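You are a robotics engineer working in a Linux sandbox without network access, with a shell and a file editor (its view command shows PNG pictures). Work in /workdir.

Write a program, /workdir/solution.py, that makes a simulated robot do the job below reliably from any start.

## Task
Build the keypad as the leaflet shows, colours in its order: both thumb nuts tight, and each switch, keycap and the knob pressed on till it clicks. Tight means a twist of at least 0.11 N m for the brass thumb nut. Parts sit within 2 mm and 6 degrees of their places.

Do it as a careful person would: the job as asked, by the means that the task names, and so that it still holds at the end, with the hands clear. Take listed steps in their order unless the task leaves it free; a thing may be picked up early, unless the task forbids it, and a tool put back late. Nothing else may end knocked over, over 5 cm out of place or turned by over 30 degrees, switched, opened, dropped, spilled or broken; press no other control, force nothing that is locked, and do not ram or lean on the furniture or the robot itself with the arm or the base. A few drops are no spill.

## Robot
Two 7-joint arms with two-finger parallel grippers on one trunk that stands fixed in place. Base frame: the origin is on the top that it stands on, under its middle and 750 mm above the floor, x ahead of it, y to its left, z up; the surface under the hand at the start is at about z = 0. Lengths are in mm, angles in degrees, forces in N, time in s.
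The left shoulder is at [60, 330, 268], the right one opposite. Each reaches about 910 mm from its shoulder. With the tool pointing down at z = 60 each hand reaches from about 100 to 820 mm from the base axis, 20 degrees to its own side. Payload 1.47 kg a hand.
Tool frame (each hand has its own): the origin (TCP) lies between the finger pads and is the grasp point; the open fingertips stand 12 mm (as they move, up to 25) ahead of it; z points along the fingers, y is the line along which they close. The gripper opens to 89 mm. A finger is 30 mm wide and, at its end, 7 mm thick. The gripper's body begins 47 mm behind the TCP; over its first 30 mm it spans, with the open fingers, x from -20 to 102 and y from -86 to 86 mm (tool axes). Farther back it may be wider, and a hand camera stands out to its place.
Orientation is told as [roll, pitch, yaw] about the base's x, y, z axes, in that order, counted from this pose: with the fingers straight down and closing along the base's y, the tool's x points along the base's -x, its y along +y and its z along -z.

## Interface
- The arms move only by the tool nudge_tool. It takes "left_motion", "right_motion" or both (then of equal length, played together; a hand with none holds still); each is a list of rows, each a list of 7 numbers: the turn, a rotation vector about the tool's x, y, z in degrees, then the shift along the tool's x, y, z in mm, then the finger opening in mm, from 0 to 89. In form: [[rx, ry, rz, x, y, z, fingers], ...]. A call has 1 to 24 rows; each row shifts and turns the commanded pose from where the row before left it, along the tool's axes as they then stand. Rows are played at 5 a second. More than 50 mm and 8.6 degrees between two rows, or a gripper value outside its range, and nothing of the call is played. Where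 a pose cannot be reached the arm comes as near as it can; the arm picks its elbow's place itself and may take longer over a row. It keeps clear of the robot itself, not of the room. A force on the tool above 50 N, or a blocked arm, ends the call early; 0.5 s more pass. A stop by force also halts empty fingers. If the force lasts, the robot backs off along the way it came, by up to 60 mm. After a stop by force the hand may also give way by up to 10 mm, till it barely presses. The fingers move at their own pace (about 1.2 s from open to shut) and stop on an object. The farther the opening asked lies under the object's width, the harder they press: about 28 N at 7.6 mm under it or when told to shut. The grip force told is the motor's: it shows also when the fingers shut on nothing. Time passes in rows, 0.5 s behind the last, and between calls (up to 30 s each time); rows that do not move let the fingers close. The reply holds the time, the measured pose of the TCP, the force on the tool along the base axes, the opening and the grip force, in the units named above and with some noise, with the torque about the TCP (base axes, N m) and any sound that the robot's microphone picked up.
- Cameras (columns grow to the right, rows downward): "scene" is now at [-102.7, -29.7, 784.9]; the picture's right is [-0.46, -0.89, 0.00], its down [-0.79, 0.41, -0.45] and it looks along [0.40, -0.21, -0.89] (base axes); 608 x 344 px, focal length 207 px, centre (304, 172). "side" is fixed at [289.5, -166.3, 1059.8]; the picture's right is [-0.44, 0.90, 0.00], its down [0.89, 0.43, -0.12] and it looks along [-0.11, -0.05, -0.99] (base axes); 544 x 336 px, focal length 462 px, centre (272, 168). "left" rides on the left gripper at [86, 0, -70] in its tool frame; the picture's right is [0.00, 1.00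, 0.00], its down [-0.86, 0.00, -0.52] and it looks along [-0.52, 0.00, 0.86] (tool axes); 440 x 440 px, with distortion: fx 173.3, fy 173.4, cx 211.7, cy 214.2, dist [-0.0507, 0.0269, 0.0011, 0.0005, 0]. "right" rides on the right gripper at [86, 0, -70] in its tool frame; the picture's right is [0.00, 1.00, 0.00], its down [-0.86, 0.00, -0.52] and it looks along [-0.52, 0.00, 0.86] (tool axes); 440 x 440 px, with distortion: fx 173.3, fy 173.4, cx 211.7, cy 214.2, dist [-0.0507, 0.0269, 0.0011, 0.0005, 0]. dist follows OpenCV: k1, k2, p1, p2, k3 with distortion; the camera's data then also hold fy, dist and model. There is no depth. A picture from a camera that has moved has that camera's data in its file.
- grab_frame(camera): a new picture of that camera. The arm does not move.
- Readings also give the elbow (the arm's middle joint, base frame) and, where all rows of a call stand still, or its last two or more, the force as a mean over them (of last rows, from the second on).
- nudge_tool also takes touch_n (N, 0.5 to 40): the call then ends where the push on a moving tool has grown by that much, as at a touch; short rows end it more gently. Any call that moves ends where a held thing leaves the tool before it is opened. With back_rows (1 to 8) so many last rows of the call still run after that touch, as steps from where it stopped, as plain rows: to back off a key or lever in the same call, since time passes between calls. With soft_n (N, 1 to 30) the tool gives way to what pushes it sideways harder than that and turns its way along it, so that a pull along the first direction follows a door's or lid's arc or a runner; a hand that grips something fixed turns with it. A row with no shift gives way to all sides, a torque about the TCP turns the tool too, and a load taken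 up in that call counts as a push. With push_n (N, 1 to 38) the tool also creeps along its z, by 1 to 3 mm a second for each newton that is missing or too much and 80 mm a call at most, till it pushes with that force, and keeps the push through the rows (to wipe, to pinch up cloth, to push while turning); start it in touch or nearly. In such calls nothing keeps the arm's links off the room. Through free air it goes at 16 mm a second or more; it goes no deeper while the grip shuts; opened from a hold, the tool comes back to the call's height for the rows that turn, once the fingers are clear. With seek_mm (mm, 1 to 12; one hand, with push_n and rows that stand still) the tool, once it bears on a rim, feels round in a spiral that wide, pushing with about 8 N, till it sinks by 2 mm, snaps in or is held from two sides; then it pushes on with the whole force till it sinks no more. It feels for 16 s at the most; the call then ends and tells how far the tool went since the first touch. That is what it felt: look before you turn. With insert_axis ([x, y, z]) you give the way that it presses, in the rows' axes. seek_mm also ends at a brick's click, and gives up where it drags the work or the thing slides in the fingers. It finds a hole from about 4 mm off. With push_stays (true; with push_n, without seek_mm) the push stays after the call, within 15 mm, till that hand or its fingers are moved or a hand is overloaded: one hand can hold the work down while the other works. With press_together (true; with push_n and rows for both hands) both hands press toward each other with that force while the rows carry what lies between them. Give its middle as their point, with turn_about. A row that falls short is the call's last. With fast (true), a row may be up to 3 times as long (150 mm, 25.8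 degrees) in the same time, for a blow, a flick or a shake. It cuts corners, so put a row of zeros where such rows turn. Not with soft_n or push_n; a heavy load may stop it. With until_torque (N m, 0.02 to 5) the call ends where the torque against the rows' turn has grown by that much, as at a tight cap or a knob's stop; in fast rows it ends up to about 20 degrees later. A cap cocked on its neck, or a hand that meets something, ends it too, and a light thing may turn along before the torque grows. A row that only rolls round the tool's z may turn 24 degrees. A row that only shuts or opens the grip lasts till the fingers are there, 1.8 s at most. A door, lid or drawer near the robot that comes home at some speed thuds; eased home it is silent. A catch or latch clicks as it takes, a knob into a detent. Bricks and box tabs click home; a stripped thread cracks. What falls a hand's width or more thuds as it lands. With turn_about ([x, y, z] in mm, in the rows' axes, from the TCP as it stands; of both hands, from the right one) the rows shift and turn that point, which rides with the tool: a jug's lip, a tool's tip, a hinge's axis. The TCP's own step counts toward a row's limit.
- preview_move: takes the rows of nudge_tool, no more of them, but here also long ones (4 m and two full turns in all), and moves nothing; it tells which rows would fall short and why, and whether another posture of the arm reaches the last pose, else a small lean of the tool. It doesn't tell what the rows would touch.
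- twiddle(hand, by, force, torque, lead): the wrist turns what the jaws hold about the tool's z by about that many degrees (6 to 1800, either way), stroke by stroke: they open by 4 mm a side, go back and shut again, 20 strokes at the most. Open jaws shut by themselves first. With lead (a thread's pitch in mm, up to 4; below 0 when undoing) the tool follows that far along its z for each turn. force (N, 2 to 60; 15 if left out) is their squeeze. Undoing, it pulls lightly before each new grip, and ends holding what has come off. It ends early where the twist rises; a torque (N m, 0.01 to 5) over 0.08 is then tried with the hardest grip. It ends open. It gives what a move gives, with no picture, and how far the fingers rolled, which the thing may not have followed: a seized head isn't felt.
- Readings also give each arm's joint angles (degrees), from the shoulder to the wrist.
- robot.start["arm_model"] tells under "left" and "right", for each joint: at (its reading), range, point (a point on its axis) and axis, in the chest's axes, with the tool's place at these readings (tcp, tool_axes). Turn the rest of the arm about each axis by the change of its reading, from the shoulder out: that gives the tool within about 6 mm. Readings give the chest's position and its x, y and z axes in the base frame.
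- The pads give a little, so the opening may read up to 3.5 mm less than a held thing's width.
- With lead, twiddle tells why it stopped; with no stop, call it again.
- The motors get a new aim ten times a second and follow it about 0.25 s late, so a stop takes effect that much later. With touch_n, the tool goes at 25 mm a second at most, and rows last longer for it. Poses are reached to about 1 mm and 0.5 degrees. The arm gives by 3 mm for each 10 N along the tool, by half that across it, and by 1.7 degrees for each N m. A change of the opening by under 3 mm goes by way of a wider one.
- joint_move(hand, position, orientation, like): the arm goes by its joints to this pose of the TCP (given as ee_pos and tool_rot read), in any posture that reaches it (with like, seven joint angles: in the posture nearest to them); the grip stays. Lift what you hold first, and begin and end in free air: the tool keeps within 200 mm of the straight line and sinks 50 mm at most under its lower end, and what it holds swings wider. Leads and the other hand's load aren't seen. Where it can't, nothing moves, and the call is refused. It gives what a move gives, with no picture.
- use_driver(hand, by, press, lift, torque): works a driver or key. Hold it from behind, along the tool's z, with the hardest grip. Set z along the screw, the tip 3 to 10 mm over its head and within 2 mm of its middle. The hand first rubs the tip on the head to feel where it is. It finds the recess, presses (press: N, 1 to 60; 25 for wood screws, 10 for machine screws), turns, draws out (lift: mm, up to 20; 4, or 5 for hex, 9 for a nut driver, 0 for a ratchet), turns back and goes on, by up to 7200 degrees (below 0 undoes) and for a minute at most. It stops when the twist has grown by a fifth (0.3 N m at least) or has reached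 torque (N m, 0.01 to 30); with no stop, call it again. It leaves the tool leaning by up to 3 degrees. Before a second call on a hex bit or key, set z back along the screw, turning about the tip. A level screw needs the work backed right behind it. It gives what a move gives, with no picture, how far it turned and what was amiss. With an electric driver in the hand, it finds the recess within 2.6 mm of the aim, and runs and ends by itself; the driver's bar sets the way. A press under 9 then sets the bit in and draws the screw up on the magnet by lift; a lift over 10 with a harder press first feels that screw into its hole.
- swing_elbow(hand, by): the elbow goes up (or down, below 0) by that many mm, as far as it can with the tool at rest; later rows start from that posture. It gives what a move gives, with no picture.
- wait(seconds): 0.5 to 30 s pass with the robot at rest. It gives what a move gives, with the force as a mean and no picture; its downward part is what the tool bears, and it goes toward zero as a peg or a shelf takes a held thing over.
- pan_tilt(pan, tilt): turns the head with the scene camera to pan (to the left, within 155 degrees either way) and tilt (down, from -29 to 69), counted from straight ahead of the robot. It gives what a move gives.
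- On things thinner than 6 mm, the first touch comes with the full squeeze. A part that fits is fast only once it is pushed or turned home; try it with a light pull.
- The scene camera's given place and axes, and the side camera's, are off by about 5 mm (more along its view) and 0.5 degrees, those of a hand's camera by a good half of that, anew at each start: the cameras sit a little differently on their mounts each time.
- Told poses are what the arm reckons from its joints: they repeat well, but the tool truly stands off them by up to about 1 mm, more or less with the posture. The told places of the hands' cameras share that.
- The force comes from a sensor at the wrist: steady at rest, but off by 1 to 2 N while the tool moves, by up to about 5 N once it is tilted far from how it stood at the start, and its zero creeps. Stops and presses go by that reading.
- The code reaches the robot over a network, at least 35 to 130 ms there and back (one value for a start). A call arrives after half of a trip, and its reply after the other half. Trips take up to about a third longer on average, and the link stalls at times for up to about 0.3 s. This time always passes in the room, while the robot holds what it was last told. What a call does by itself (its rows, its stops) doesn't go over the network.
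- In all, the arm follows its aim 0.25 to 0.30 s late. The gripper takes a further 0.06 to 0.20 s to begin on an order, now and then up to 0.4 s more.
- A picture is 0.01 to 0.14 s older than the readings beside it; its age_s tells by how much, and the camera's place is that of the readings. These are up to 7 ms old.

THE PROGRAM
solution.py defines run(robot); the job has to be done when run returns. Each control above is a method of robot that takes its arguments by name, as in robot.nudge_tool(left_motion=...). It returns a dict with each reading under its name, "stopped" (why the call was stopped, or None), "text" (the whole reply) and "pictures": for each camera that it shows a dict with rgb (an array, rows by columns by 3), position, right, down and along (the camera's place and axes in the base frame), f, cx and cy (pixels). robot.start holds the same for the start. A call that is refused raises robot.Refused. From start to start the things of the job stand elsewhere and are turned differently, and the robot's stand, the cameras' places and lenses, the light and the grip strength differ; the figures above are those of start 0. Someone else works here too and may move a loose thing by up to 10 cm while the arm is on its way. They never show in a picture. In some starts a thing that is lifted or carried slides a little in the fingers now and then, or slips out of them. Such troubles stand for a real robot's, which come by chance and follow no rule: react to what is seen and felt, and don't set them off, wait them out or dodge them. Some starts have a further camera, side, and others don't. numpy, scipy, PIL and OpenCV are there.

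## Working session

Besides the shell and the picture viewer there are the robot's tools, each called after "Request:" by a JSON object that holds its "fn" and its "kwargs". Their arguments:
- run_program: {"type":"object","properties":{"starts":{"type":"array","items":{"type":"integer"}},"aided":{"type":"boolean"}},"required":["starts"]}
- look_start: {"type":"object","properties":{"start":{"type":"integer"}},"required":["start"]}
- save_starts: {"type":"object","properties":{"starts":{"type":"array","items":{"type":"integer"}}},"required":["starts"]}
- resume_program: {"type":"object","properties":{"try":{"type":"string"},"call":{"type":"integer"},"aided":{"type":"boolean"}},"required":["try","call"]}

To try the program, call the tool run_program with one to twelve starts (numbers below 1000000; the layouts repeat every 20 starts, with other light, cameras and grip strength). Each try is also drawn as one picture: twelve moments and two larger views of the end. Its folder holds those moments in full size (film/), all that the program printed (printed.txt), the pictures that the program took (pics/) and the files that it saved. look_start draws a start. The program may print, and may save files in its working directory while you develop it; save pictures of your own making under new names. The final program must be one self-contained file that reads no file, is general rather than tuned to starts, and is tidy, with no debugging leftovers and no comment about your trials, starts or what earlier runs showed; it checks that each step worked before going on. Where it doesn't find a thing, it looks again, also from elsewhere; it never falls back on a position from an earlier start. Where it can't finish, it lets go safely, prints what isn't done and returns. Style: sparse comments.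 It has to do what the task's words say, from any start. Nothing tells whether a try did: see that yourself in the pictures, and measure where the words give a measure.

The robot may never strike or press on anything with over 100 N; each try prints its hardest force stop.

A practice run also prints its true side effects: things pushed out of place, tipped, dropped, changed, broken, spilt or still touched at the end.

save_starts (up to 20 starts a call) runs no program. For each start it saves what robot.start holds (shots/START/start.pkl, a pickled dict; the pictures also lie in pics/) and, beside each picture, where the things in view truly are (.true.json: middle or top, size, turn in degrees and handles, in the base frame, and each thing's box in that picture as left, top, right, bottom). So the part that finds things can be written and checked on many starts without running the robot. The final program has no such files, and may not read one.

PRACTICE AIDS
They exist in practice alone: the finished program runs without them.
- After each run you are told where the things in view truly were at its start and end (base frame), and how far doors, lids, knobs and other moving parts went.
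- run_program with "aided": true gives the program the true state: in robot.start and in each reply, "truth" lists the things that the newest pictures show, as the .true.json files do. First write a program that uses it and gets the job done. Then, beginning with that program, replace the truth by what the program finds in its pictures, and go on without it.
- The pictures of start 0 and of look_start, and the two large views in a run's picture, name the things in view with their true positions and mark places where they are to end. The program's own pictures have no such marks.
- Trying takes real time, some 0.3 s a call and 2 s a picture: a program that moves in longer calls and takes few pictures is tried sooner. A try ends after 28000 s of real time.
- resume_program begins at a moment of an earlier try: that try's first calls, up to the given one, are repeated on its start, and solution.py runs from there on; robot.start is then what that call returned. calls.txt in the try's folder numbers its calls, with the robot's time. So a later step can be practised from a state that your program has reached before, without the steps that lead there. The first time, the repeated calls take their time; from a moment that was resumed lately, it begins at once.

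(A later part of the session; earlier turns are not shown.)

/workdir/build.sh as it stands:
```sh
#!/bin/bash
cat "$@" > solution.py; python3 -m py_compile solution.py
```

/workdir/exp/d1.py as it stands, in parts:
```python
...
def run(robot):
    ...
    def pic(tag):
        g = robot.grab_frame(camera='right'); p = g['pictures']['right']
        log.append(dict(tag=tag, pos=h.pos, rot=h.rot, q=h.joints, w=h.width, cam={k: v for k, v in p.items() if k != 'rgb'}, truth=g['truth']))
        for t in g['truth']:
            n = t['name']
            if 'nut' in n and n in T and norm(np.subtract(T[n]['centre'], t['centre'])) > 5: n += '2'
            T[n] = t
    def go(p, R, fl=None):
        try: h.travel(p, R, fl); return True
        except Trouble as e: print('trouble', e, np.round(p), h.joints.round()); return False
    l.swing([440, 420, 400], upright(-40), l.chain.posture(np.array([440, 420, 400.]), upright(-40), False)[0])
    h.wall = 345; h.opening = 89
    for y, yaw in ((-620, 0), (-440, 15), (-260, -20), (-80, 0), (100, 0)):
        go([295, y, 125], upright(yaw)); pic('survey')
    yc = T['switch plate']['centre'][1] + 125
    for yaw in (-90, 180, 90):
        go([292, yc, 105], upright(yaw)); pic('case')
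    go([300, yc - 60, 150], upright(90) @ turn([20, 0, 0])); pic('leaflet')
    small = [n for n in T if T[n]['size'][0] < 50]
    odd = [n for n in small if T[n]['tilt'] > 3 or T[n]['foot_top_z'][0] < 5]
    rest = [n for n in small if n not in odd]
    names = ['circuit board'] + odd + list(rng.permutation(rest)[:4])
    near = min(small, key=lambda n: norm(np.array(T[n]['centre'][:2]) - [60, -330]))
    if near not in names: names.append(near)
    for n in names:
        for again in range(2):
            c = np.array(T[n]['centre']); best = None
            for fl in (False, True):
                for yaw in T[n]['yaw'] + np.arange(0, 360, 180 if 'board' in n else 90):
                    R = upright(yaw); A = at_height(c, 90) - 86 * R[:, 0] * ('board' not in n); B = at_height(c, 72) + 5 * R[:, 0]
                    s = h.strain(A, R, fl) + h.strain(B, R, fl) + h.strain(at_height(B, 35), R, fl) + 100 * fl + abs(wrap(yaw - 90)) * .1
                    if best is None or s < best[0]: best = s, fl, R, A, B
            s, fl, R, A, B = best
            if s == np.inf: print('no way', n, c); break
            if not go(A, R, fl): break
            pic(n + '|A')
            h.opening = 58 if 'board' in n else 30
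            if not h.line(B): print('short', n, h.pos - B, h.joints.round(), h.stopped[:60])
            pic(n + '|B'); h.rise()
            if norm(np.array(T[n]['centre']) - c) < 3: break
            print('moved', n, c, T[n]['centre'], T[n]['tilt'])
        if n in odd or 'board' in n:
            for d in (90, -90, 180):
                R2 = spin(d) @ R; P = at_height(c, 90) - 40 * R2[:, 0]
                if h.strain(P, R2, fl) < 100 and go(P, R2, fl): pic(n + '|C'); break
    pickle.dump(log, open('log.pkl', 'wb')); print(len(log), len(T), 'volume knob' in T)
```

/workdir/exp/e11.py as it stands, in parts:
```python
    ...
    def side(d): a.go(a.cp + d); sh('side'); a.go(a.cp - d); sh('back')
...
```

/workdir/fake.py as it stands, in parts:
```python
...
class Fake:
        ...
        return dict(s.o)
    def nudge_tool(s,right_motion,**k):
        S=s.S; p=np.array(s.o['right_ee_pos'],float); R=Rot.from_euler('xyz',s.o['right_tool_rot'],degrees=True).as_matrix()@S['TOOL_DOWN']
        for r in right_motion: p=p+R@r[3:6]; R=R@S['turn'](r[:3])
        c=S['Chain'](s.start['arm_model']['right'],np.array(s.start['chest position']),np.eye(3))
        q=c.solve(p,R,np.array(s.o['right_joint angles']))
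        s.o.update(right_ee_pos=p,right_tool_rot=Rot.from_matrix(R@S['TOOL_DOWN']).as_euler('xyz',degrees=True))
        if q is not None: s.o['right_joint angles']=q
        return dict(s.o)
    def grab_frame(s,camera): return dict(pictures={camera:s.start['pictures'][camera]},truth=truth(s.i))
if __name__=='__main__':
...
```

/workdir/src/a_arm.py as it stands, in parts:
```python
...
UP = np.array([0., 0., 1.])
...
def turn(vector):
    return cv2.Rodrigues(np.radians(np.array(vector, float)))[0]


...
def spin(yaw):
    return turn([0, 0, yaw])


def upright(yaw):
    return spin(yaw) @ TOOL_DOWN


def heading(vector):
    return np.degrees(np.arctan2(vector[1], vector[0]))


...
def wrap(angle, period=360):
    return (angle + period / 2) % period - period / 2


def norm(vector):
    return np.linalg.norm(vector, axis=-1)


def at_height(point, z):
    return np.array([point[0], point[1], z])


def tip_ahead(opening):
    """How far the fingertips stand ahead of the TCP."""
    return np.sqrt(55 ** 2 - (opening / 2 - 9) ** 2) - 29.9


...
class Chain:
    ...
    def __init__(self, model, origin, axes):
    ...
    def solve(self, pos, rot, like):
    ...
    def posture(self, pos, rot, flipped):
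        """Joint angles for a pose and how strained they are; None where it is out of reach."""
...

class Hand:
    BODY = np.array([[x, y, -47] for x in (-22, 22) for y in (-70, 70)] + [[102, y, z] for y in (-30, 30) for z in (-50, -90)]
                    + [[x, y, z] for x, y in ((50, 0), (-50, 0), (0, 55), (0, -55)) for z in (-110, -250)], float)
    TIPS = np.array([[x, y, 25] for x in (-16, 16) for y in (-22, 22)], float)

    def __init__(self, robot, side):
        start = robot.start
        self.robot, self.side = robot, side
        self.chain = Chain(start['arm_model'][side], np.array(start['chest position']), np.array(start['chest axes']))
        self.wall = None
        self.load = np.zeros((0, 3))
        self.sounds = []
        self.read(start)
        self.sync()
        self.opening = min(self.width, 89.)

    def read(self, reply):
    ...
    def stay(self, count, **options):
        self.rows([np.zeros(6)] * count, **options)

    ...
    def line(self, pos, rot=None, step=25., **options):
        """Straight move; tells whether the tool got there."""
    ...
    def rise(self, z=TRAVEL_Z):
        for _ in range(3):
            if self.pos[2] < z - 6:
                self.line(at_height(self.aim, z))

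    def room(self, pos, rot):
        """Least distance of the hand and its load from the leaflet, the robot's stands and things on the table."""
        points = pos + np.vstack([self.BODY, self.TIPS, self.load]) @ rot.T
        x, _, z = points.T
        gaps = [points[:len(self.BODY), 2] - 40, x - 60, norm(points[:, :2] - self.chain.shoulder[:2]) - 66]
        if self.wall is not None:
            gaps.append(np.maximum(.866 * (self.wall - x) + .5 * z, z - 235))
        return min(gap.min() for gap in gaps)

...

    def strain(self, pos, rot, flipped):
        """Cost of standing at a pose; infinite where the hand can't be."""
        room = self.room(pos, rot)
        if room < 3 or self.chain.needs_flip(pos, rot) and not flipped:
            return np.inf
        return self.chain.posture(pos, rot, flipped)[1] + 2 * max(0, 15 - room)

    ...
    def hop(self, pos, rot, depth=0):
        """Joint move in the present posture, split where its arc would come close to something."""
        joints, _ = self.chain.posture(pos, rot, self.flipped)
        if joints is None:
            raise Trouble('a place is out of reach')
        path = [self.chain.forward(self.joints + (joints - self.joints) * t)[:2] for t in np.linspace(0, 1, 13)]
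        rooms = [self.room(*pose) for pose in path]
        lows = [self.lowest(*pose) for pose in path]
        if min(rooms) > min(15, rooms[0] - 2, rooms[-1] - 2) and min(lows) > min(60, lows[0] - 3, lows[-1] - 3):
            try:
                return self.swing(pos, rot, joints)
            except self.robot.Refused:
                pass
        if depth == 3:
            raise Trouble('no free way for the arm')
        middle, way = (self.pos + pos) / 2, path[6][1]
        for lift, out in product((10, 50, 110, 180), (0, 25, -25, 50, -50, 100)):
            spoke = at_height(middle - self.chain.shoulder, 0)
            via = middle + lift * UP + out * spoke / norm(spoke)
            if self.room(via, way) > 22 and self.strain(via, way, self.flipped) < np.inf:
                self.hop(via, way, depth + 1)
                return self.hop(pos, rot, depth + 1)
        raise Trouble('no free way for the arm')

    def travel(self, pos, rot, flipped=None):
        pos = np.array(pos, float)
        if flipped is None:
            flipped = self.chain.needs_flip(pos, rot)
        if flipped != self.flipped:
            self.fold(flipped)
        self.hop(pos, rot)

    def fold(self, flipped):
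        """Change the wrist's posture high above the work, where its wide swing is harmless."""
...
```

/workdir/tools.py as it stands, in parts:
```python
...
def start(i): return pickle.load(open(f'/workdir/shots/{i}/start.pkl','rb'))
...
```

View /workdir/tmp/a.png

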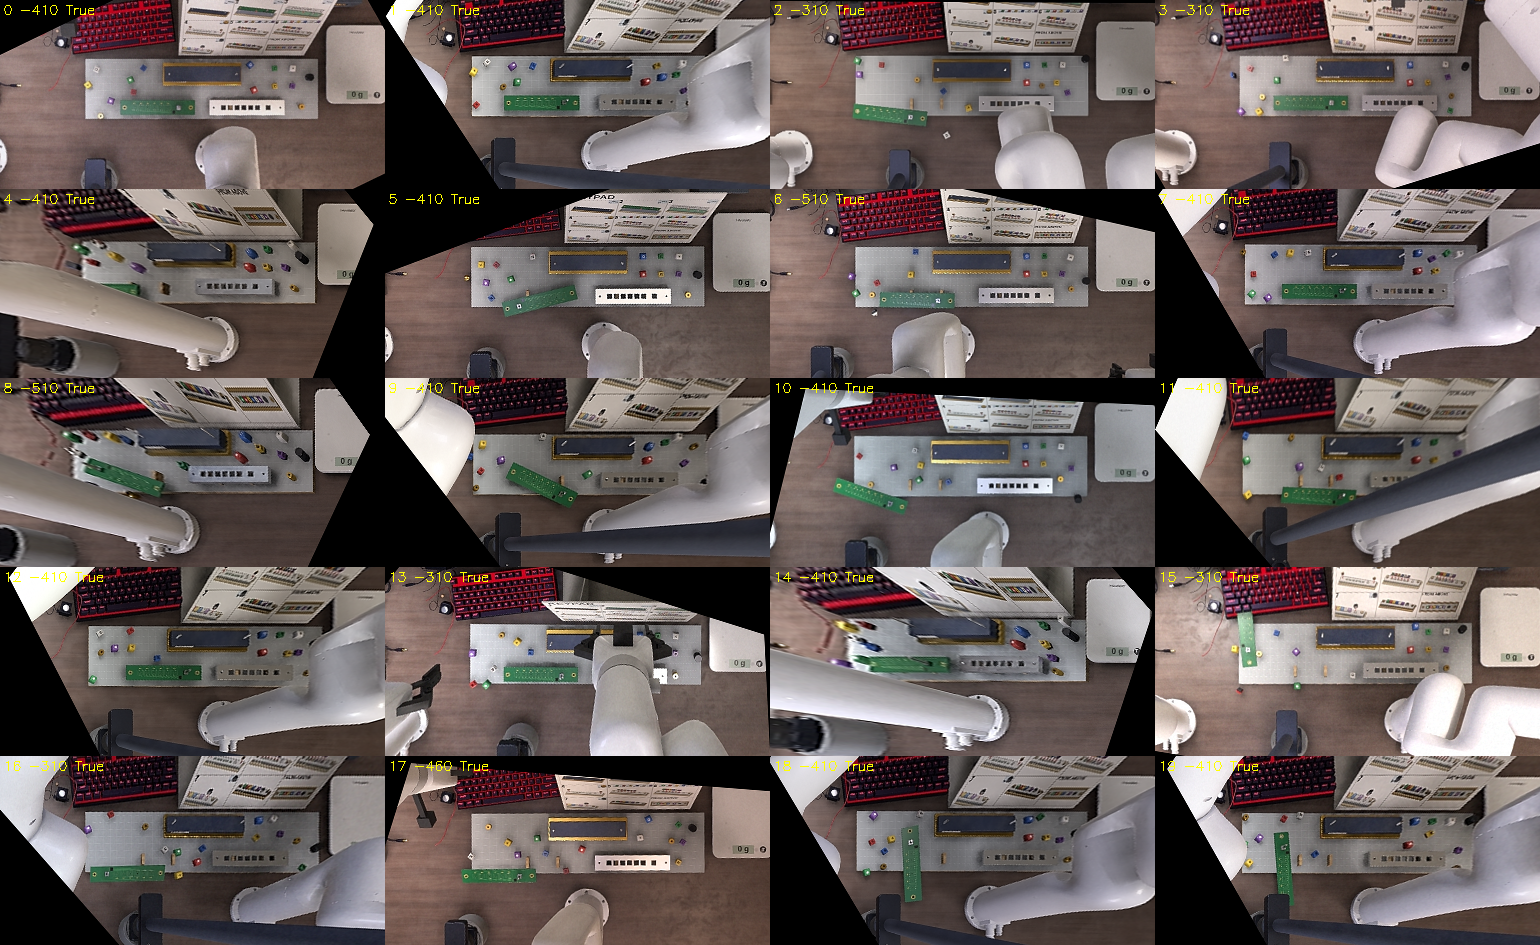

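```bash
cd /workdir && python3 - <<'E'
s=open('src/a_arm.py').read()
a=s.index("class Hand:"); b=s.index("    def __init__(self, robot, side):")
s=s[:a]+'''class Hand:
    WRIST = np.array([[102, y, z] for y in (-30, 30) for z in (-50, -90)]
                     + [[x, y, z] for x, y in ((45, 0), (-45, 0), (0, 55), (0, -55)) for z in (-85, -250)], float)

'''+s[b:]
a=s.index("    def room(self"); b=s.index("    def strain(")
s=s[:a]+'''    def hull(self, pos, rot, opening=None):
        """Outer points of the hand's body, and of its fingertips with what they hold."""
        opening = self.opening if opening is None else opening
        signs, tip = np.array(list(product((-1, 1), (-1, 1), (1,)))), tip_ahead(opening)
        body = np.vstack([self.WRIST, signs * [16, 41 + opening / 2, tip - 59]])
        tips = np.vstack([signs * [15, 7 + opening / 2, tip], self.load])
        return pos + body @ rot.T, pos + tips @ rot.T

    def room(self, pos, rot, opening=None):
        """Least distance of the hand and its load from the leaflet, the robot's stands and things on the table."""
        body, tips = self.hull(pos, rot, opening)
        points = np.vstack([body, tips])
        x, _, z = points.T
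        gaps = [body[:, 2] - 35, norm(points[:, :2] - self.chain.shoulder[:2]) - 64, norm(points[:, :2]) - 75]
        if self.wall is not None:
            gaps.append(np.maximum(.866 * (self.wall - x) + .5 * z, z - 235))
        return min(gap.min() for gap in gaps)

    def lowest(self, pos, rot):
        return self.hull(pos, rot)[1][:, 2].min()

'''+s[b:]
s=s.replace('''    def strain(self, pos, rot, flipped):
        """Cost of standing at a pose; infinite where the hand can't be."""
        room = self.room(pos, rot)
        if room < 3''','''    def strain(self, pos, rot, flipped, opening=None):
        """Cost of standing at a pose; infinite where the hand can't be."""
        room = self.room(pos, rot, opening)
        if room < 1''')
s+='''
    def park(self):
        """Swing an idle arm up and out to its own side."""
        self.rise(380)
        swing = spin(np.copysign(15, self.chain.shoulder[1]) - heading(self.aim - self.chain.shoulder))
        self.line(self.chain.shoulder + swing @ (self.aim - self.chain.shoulder), swing @ self.aim_rot, step=45)
'''
open('src/a_arm.py','w').write(s)
s=open('exp/d1.py').read()
s=s.replace("    l.swing([440, 420, 400], upright(-40), l.chain.posture(np.array([440, 420, 400.]), upright(-40), False)[0])\n","    l.park()\n")
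s=s.replace("""    go([300, yc - 60, 150], upright(90) @ turn([20, 0, 0])); pic('leaflet')
""","""    h.opening = 30; h.stay(1)
    go([320, yc - 200, 100], upright(90)); pic('leaflet')
""")
a=s.index("                    R = upright(yaw); A"); b=s.index("            s, fl, R, A, B = best")
s=s[:a]+'''                    R = upright(yaw); B = at_height(c, 72) + 5 * R[:, 0]; w = 58 if 'board' in n else 28
                    s0 = h.strain(B, R, fl, w) + h.strain(at_height(B, 35), R, fl, w) + 100 * fl + abs(wrap(yaw - 90)) * .1
                    for back in (86, 55, 25, 0):
                        A = at_height(c, 85 + 30 * (back == 0)) - back * R[:, 0]
                        s = s0 + h.strain(A, R, fl, w) + (86 - back) * .5
                        if best is None or s < best[0]: best = s, fl, R, A, B
'''+s[b:]
s=s.replace("h.opening = 58 if 'board' in n else 30","h.opening = 58 if 'board' in n else 28")
open('exp/d1.py','w').write(s)
E
./build.sh src/a_arm.py exp/d1.py && python3 fake.py 0 $(seq 0 19)
```

```text
Traceback (most recent call last):
  File "/workdir/fake.py", line 27, in <module>
    f=Fake(i,S); f.v=int(sys.argv[1]); t=time.time(); S['run'](f); print(i,f.n,round(time.time()-t,1))
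                                                      ~~~~~~~~^^^
  File "<string>", line 287, in run
  File "<string>", line 270, in park
  File "<string>", line 184, in rise
  File "<string>", line 176, in line
  File "<string>", line 155, in rows
TypeError: Fake.nudge_tool() missing 1 required positional argument: 'right_motion'
```

```bash
cd /workdir && python3 - <<'E'
s=open('fake.py').read()
a=s.index("    def nudge_tool"); b=s.index("    def grab_frame")
s=s[:a]+'''    def nudge_tool(s,right_motion=None,left_motion=None,**k):
        d='right' if right_motion else 'left'
        S=s.S; p=np.array(s.o[d+'_ee_pos'],float); R=Rot.from_euler('xyz',s.o[d+'_tool_rot'],degrees=True).as_matrix()@S['TOOL_DOWN']
        for r in right_motion or left_motion: p=p+R@r[3:6]; R=R@S['turn'](r[:3])
        c=S['Chain'](s.start['arm_model'][d],np.array(s.start['chest position']),np.eye(3))
        q=c.solve(p,R,np.array(s.o[d+'_joint angles']))
        s.o.update({d+'_ee_pos':p,d+'_tool_rot':Rot.from_matrix(R@S['TOOL_DOWN']).as_euler('xyz',degrees=True)})
        if q is not None: s.o[d+'_joint angles']=q
        else: print('no ik for line',d,p)
        if s.v: print('nudge',d,np.round(p),np.round(s.o[d+'_joint angles']))
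        return dict(s.o)
'''+s[b:]
open('fake.py','w').write(s)
E
python3 fake.py 0 $(seq 0 19); python3 fake.py 1 3 | head -40
```

```text
20 16 False
0 27 1.1
20 16 False
1 22 1.2
trouble no free way for the arm [ 191. -320.   85.] [  2.   7.  85. 142. 169. -38. -25.]
trouble no free way for the arm [ 249. -255.   85.] [  2.   7.  85. 142. 169. -38. -25.]
19 16 False
2 20 1.2
23 16 False
3 24 1.3
26 16 False
4 24 1.6
23 16 False
5 26 1.4
26 16 False
6 30 1.6
25 16 False
7 26 1.6
trouble no free way for the arm [ 156. -211.   90.] [-78.  28. 132. 161. 149. -43.  10.]
trouble no free way for the arm [ 232. -237.   90.] [-78.  28. 132. 161. 149. -43.  10.]
trouble no free way for the arm [ 181. -262.   90.] [-78.  28. 132. 161. 149. -43.  10.]
trouble no free way for the arm [ 151. -133.   85.] [-78.  28. 132. 161. 149. -43.  10.]
trouble no free way for the arm [ 197. -216.   90.] [-78.  28. 132. 161. 149. -43.  10.]
trouble no free way for the arm [ 270. -496.   85.] [-78.  28. 132. 161. 149. -43.  10.]
trouble no free way for the arm [ 347. -249.   85.] [-78.  28. 132. 161. 149. -43.  10.]
trouble no free way for the arm [315.  13.  85.] [-78.  28. 132. 161. 149. -43.  10.]
trouble no free way for the arm [ 345. -165.   85.] [-78.  28. 132. 161. 149. -43.  10.]
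11 16 False
8 13 1.4
25 16 False
9 29 1.6
22 16 False
10 21 1.3
trouble no free way for the arm [ 118. -169.   90.] [-57.  23. 128. 157. 152. -41.   7.]
trouble no free way for the arm [ 198. -171.   90.] [-57.  23. 128. 157. 152. -41.   7.]
trouble no free way for the arm [ 157. -210.   90.] [-57.  23. 128. 157. 152. -41.   7.]
24 16 False
11 24 1.5
20 16 False
12 22 1.1
22 16 False
13 24 1.3
25 16 False
14 28 1.6
31 16 False
15 38 2.2
trouble no free way for the arm [142. -80.  90.] [  65.  -38.    2.  174.    2.   43. -136.]
24 16 False
16 26 1.6
20 16 False
17 25 1.0
25 16 False
18 26 1.7
20 16 False
19 21 1.4
nudge left [385.  71. 380.] [  46.  -11.   -7.  104.   -1.   87. -140.]
nudge left [461. 437. 380.] [  21.  -14.  -31.  104.   -7.   88. -135.]
jm [ 295. -620.  125.] [0. 0. 0.] [-51.  -9.   0. 146.  -0.  44. 129.]
jm [ 295. -440.  125.] [ 0.  0. 15.] [-25. -35.   0. 166.   0.  49. 140.]
jm [ 295. -260.  125.] [  0.   0. -20.] [  17.  -39.    0.  169.    0.   51. -143.]
jm [295. -80. 125.] [0. 0. 0.] [  47.  -15.    0.  151.   -0.   44. -133.]
jm [295. 100. 125.] [0. 0. 0.] [  61.   11.    0.  121.   -0.   48. -119.]
jm [ 292. -185.  105.] [  0.   0. -90.] [ 32. -28.   0. 165.  -0.  43. -58.]
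jm [ 292. -185.  105.] [  0.   0. 180.] [ 32. -28.   0. 165.  -0.  43.  32.]
jm [ 292. -185.  105.] [ 0.  0. 90.] [ 32. -28.   0. 165.   0.  43. 122.]
nudge right [ 292. -185.  105.] [ 32. -28.   0. 165.  -0.  43. 122.]
jm [ 320. -385.  100.] [ 0.  0. 90.] [-12. -29.   0. 167.  -0.  42.  78.]
jm [ 283. -258.  102.] [  0.   0. 180.] [ 18. -39.   0. 172.  -0.  46.  18.]
jm [ 199. -146.   85.] [  0.   0. -90.] [ 53. -36.   0. 175.  -0.  42. -37.]
nudge right [199. -55.  72.] [ 60. -14.   4. 161.   2.  33. -28.]
nudge right [199. -55.  90.] [ 60. -17.   4. 160.   2.  37. -28.]
jm [239. -60.  90.] [0. 0. 0.] [  56.  -14.    0.  157.   -0.   37. -124.]
jm [289.  77.  85.] [  0.   0. -84.] [ 61.  12.  -0. 128.  -0.  40. -35.]
nudge right [279. 168.  72.] [ 65.  26.   2. 110.  -1.  44. -29.]
nudge right [279. 168.  90.] [ 65.  24.   2. 110.  -1.  47. -29.]
jm [320. 167.  90.] [0. 0. 6.] [  62.   27.    0.  105.   -0.   48. -124.]
jm [179.  39.  85.] [  0.   0. 179.] [ 72.  -1.   0. 145.  -0.  36.  73.]
nudge right [270.  37.  72.] [ 66.   7.  -6. 138.   1.  35.  60.]
nudge right [270.  37.  90.] [ 66.   4.  -6. 137.   1.  38.  61.]
jm [ 275. -330.  310.] [ 0.  0. 90.] [  0. -54.   0. 144.   0.  89.  90.]
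jm [ 275. -330.  310.] [ 0.  0. 90.] [ 36. -25. -24. 125. 170. -78. -74.]
jm [ 207. -372.   85.] [ 0.  0. 72.] [  9. -18. -19. 161. 170. -36. -73.]
nudge right [ 178. -459.   72.] [  -8.  -13.  -34.  158.  167.  -33. -102.]
nudge right [ 178. -459.   90.] [  -8.  -16.  -32.  157.  166.  -38. -100.]
jm [ 275. -330.  310.] [ 0.  0. 90.] [ 36. -25. -24. 125. 170. -78. -74.]
jm [ 275. -330.  310.] [ 0.  0. 90.] [  0. -54.   0. 144.   0.  89.  90.]
jm [ 297. -530.   85.] [  0.   0. -75.] [ -40.  -16.    0.  160.   -0.   36. -145.]
nudge right [ 274. -442.   72.] [ -29.  -30.    2.  173.    2.   36. -134.]
nudge right [ 274. -442.   90.] [ -29.  -34.    2.  172.    2.   42. -134.]
jm [ 275. -330.  310.] [ 0.  0. 90.] [  0. -54.   0. 144.   0.  89.  90.]
jm [ 275. -330.  310.] [ 0.  0. 90.] [ 36. -25. -24. 125. 170. -78. -74.]
jm [ 196. -375.   85.] [  0.   0. 107.] [   5.  -20.  -17.  163.  170.  -37. -110.]
nudge right [ 222. -462.   72.] [  19.   -7.  -54.  151.  170.  -33. -133.]
nudge right [ 222. -462.   90.] [  16.  -11.  -49.  150.  166.  -38. -128.]
23 16 False
```

```bash
cd /workdir && python3 - <<'E'
s=open('src/a_arm.py').read()
s=s.replace('''        if flipped != self.flipped:
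            self.fold(flipped)
        self.hop(pos, rot)
''','''        for lift in (0, 80, 120):
            try:
                self.rise(self.pos[2] + lift)
                if flipped != self.flipped:
                    self.fold(flipped)
                return self.hop(pos, rot)
            except Trouble as error:
                failure = error
        raise failure
''')
open('src/a_arm.py','w').write(s)
s=open('exp/d1.py').read()
s=s.replace("            if not h.line(B): print('short', n, h.pos - B, h.joints.round(), h.stopped[:60])\n","            h.stay(1); go(B, R, fl)\n")
s=s.replace("    def go(p, R, fl=None):\n        try: h.travel(p, R, fl); return True","    def go(p, R, fl=None):\n        try:\n            h.travel(p, R, fl); d = h.joints - h.chain.posture(np.array(p, float), R, h.flipped)[0]\n            if abs(d).max() > 12: print('posture', np.round(p), h.joints.round(), d.round())\n            return True")
s=s.replace("    pickle.dump(log","    h.rise(200); pickle.dump(log")
open('exp/d1.py','w').write(s)
E
./build.sh src/a_arm.py exp/d1.py && python3 fake.py 0 $(seq 0 19) | grep -v False
```

```text
0 30 1.3
1 25 1.5
trouble no free way for the arm [ 89. -80.  90.] [ 98. -23.  -4. 128. 170. -76.  21.]
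2 35 1.5
3 30 1.7
4 31 2.7
5 30 2.7
6 37 2.4
7 31 1.8
8 34 1.8
9 34 2.7
trouble no free way for the arm [167.   3.  72.] [ 73. -45.   0. 144.   0.  80.   2.]
10 26 2.5
11 32 1.6
12 25 1.4
13 30 1.5
14 33 1.9
15 47 2.6
trouble no free way for the arm [142. -80.  90.] [  67.  -51.   -0.  147.   -0.   84. -134.]
16 34 1.9
17 30 1.3
18 33 2.0
19 26 1.3
```

```bash
cd /workdir && python3 fake.py 1 10 | grep -B14 trouble; python3 fake.py 1 16 | grep -B10 trouble;  python3 fake.py 1 2 | grep -B10 trouble
```

```text
jm [ 295. -260.  125.] [  0.   0. -20.] [  17.  -39.    0.  169.    0.   51. -143.]
jm [295. -80. 125.] [0. 0. 0.] [  47.  -15.    0.  151.    0.   44. -133.]
jm [295. 100. 125.] [0. 0. 0.] [  61.   11.    0.  121.   -0.   48. -119.]
jm [ 292. -285.  105.] [  0.   0. -90.] [ 11. -39.   0. 172.   0.  47. -79.]
jm [ 292. -285.  105.] [  0.   0. 180.] [ 11. -39.   0. 172.   0.  47.  11.]
jm [ 292. -285.  105.] [ 0.  0. 90.] [ 11. -39.   0. 172.   0.  47. 101.]
nudge right [ 292. -285.  105.] [ 11. -39.  -0. 172.  -0.  47. 101.]
jm [ 320. -485.  100.] [ 0.  0. 90.] [-31. -20.   0. 160.   0.  40.  59.]
jm [ 323. -371.  131.] [  0.   0. 130.] [ -9. -34.   0. 164.   0.  50.  41.]
jm [ 325. -258.  142.] [ -0.  -0. 171.] [ 15. -33.   0. 162.   0.  52.  25.]
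jm [137. -83.  85.] [   0.    0. -109.] [ 73. -28.   0. 170.   0.  39.   2.]
nudge right [137. -83.  85.] [ 73. -28.   0. 170.   0.  39.   2.]
nudge right [137. -83. 165.] [ 73. -40.   0. 162.   0.  58.   2.]
nudge right [137. -83. 285.] [ 73. -45.   0. 144.   0.  80.   2.]
trouble no free way for the arm [167.   3.  72.] [ 73. -45.   0. 144.   0.  80.   2.]
nudge right [161. -60.  85.] [ 70. -21.   0. 164.  -0.  37. -21.]
jm [159.  31.  72.] [  0.   0. -89.] [ 75.  -1.  -0. 148.  -0.  33. -16.]
nudge right [159.  31.  90.] [ 75.  -4.  -0. 147.  -0.  37. -16.]
jm [199.  27.  90.] [0. 0. 1.] [  69.   -3.   -0.  146.   -0.   37. -112.]
jm [236. -86.  85.] [ 0.  0. 21.] [  54.  -18.    0.  162.   -0.   36. -147.]
nudge right [236. -86.  85.] [  54.  -18.   -0.  162.   -0.   36. -147.]
jm [ 151. -119.   72.] [ 0.  0. 21.] [  67.  -33.    0.  175.   -0.   38. -134.]
nudge right [ 151. -119.   90.] [  67.  -38.    0.  174.   -0.   43. -134.]
nudge right [ 151. -119.  170.] [  67.  -49.   -0.  165.   -0.   64. -134.]
nudge right [ 151. -119.  290.] [  67.  -51.   -0.  147.   -0.   84. -134.]
trouble no free way for the arm [142. -80.  90.] [  67.  -51.   -0.  147.   -0.   84. -134.]
jm [208.  43.  90.] [ 0.  0. -6.] [  68.    0.    0.  142.    0.   38. -106.]
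jm [ 275. -330.  310.] [ 0.  0. 90.] [  0. -54.   0. 144.   0.  89.  90.]
jm [ 275. -330.  310.] [ 0.  0. 90.] [ 36. -25. -24. 125. 170. -78. -74.]
jm [184. -70.  85.] [ 0.  0. 31.] [ 27.  10.  41. 134. 170. -39.  45.]
nudge right [184. -70.  85.] [ 27.  10.  41. 134. 170. -39.  45.]
jm [ 106. -117.   72.] [ 0.  0. 31.] [148.  -6. -66. 149. 170. -34.  59.]
nudge right [ 106. -117.   90.] [143. -11. -59. 149. 165. -38.  66.]
jm [  94. -123.  100.] [-8. -1. 76.] [ 97.  -7.  -2. 150. 167. -40.  29.]
nudge right [  94. -123.  180.] [ 97. -17.  -4. 144. 169. -55.  25.]
nudge right [  94. -123.  300.] [ 98. -23.  -4. 128. 170. -76.  21.]
trouble no free way for the arm [ 89. -80.  90.] [ 98. -23.  -4. 128. 170. -76.  21.]
```

```bash
cd /workdir && python3 - <<'E'
s=open('src/a_arm.py').read()
s=s.replace('''            spoke = at_height(middle - self.chain.shoulder, 0)
            via = middle + lift * UP + out * spoke / norm(spoke)
''','''            via = middle + [out, 0, lift]
''')
open('src/a_arm.py','w').write(s)
E
./build.sh src/a_arm.py exp/d1.py && python3 fake.py 0 $(seq 0 19) | grep -v False | grep -v '^[0-9]'
```

```text
(no output)
```

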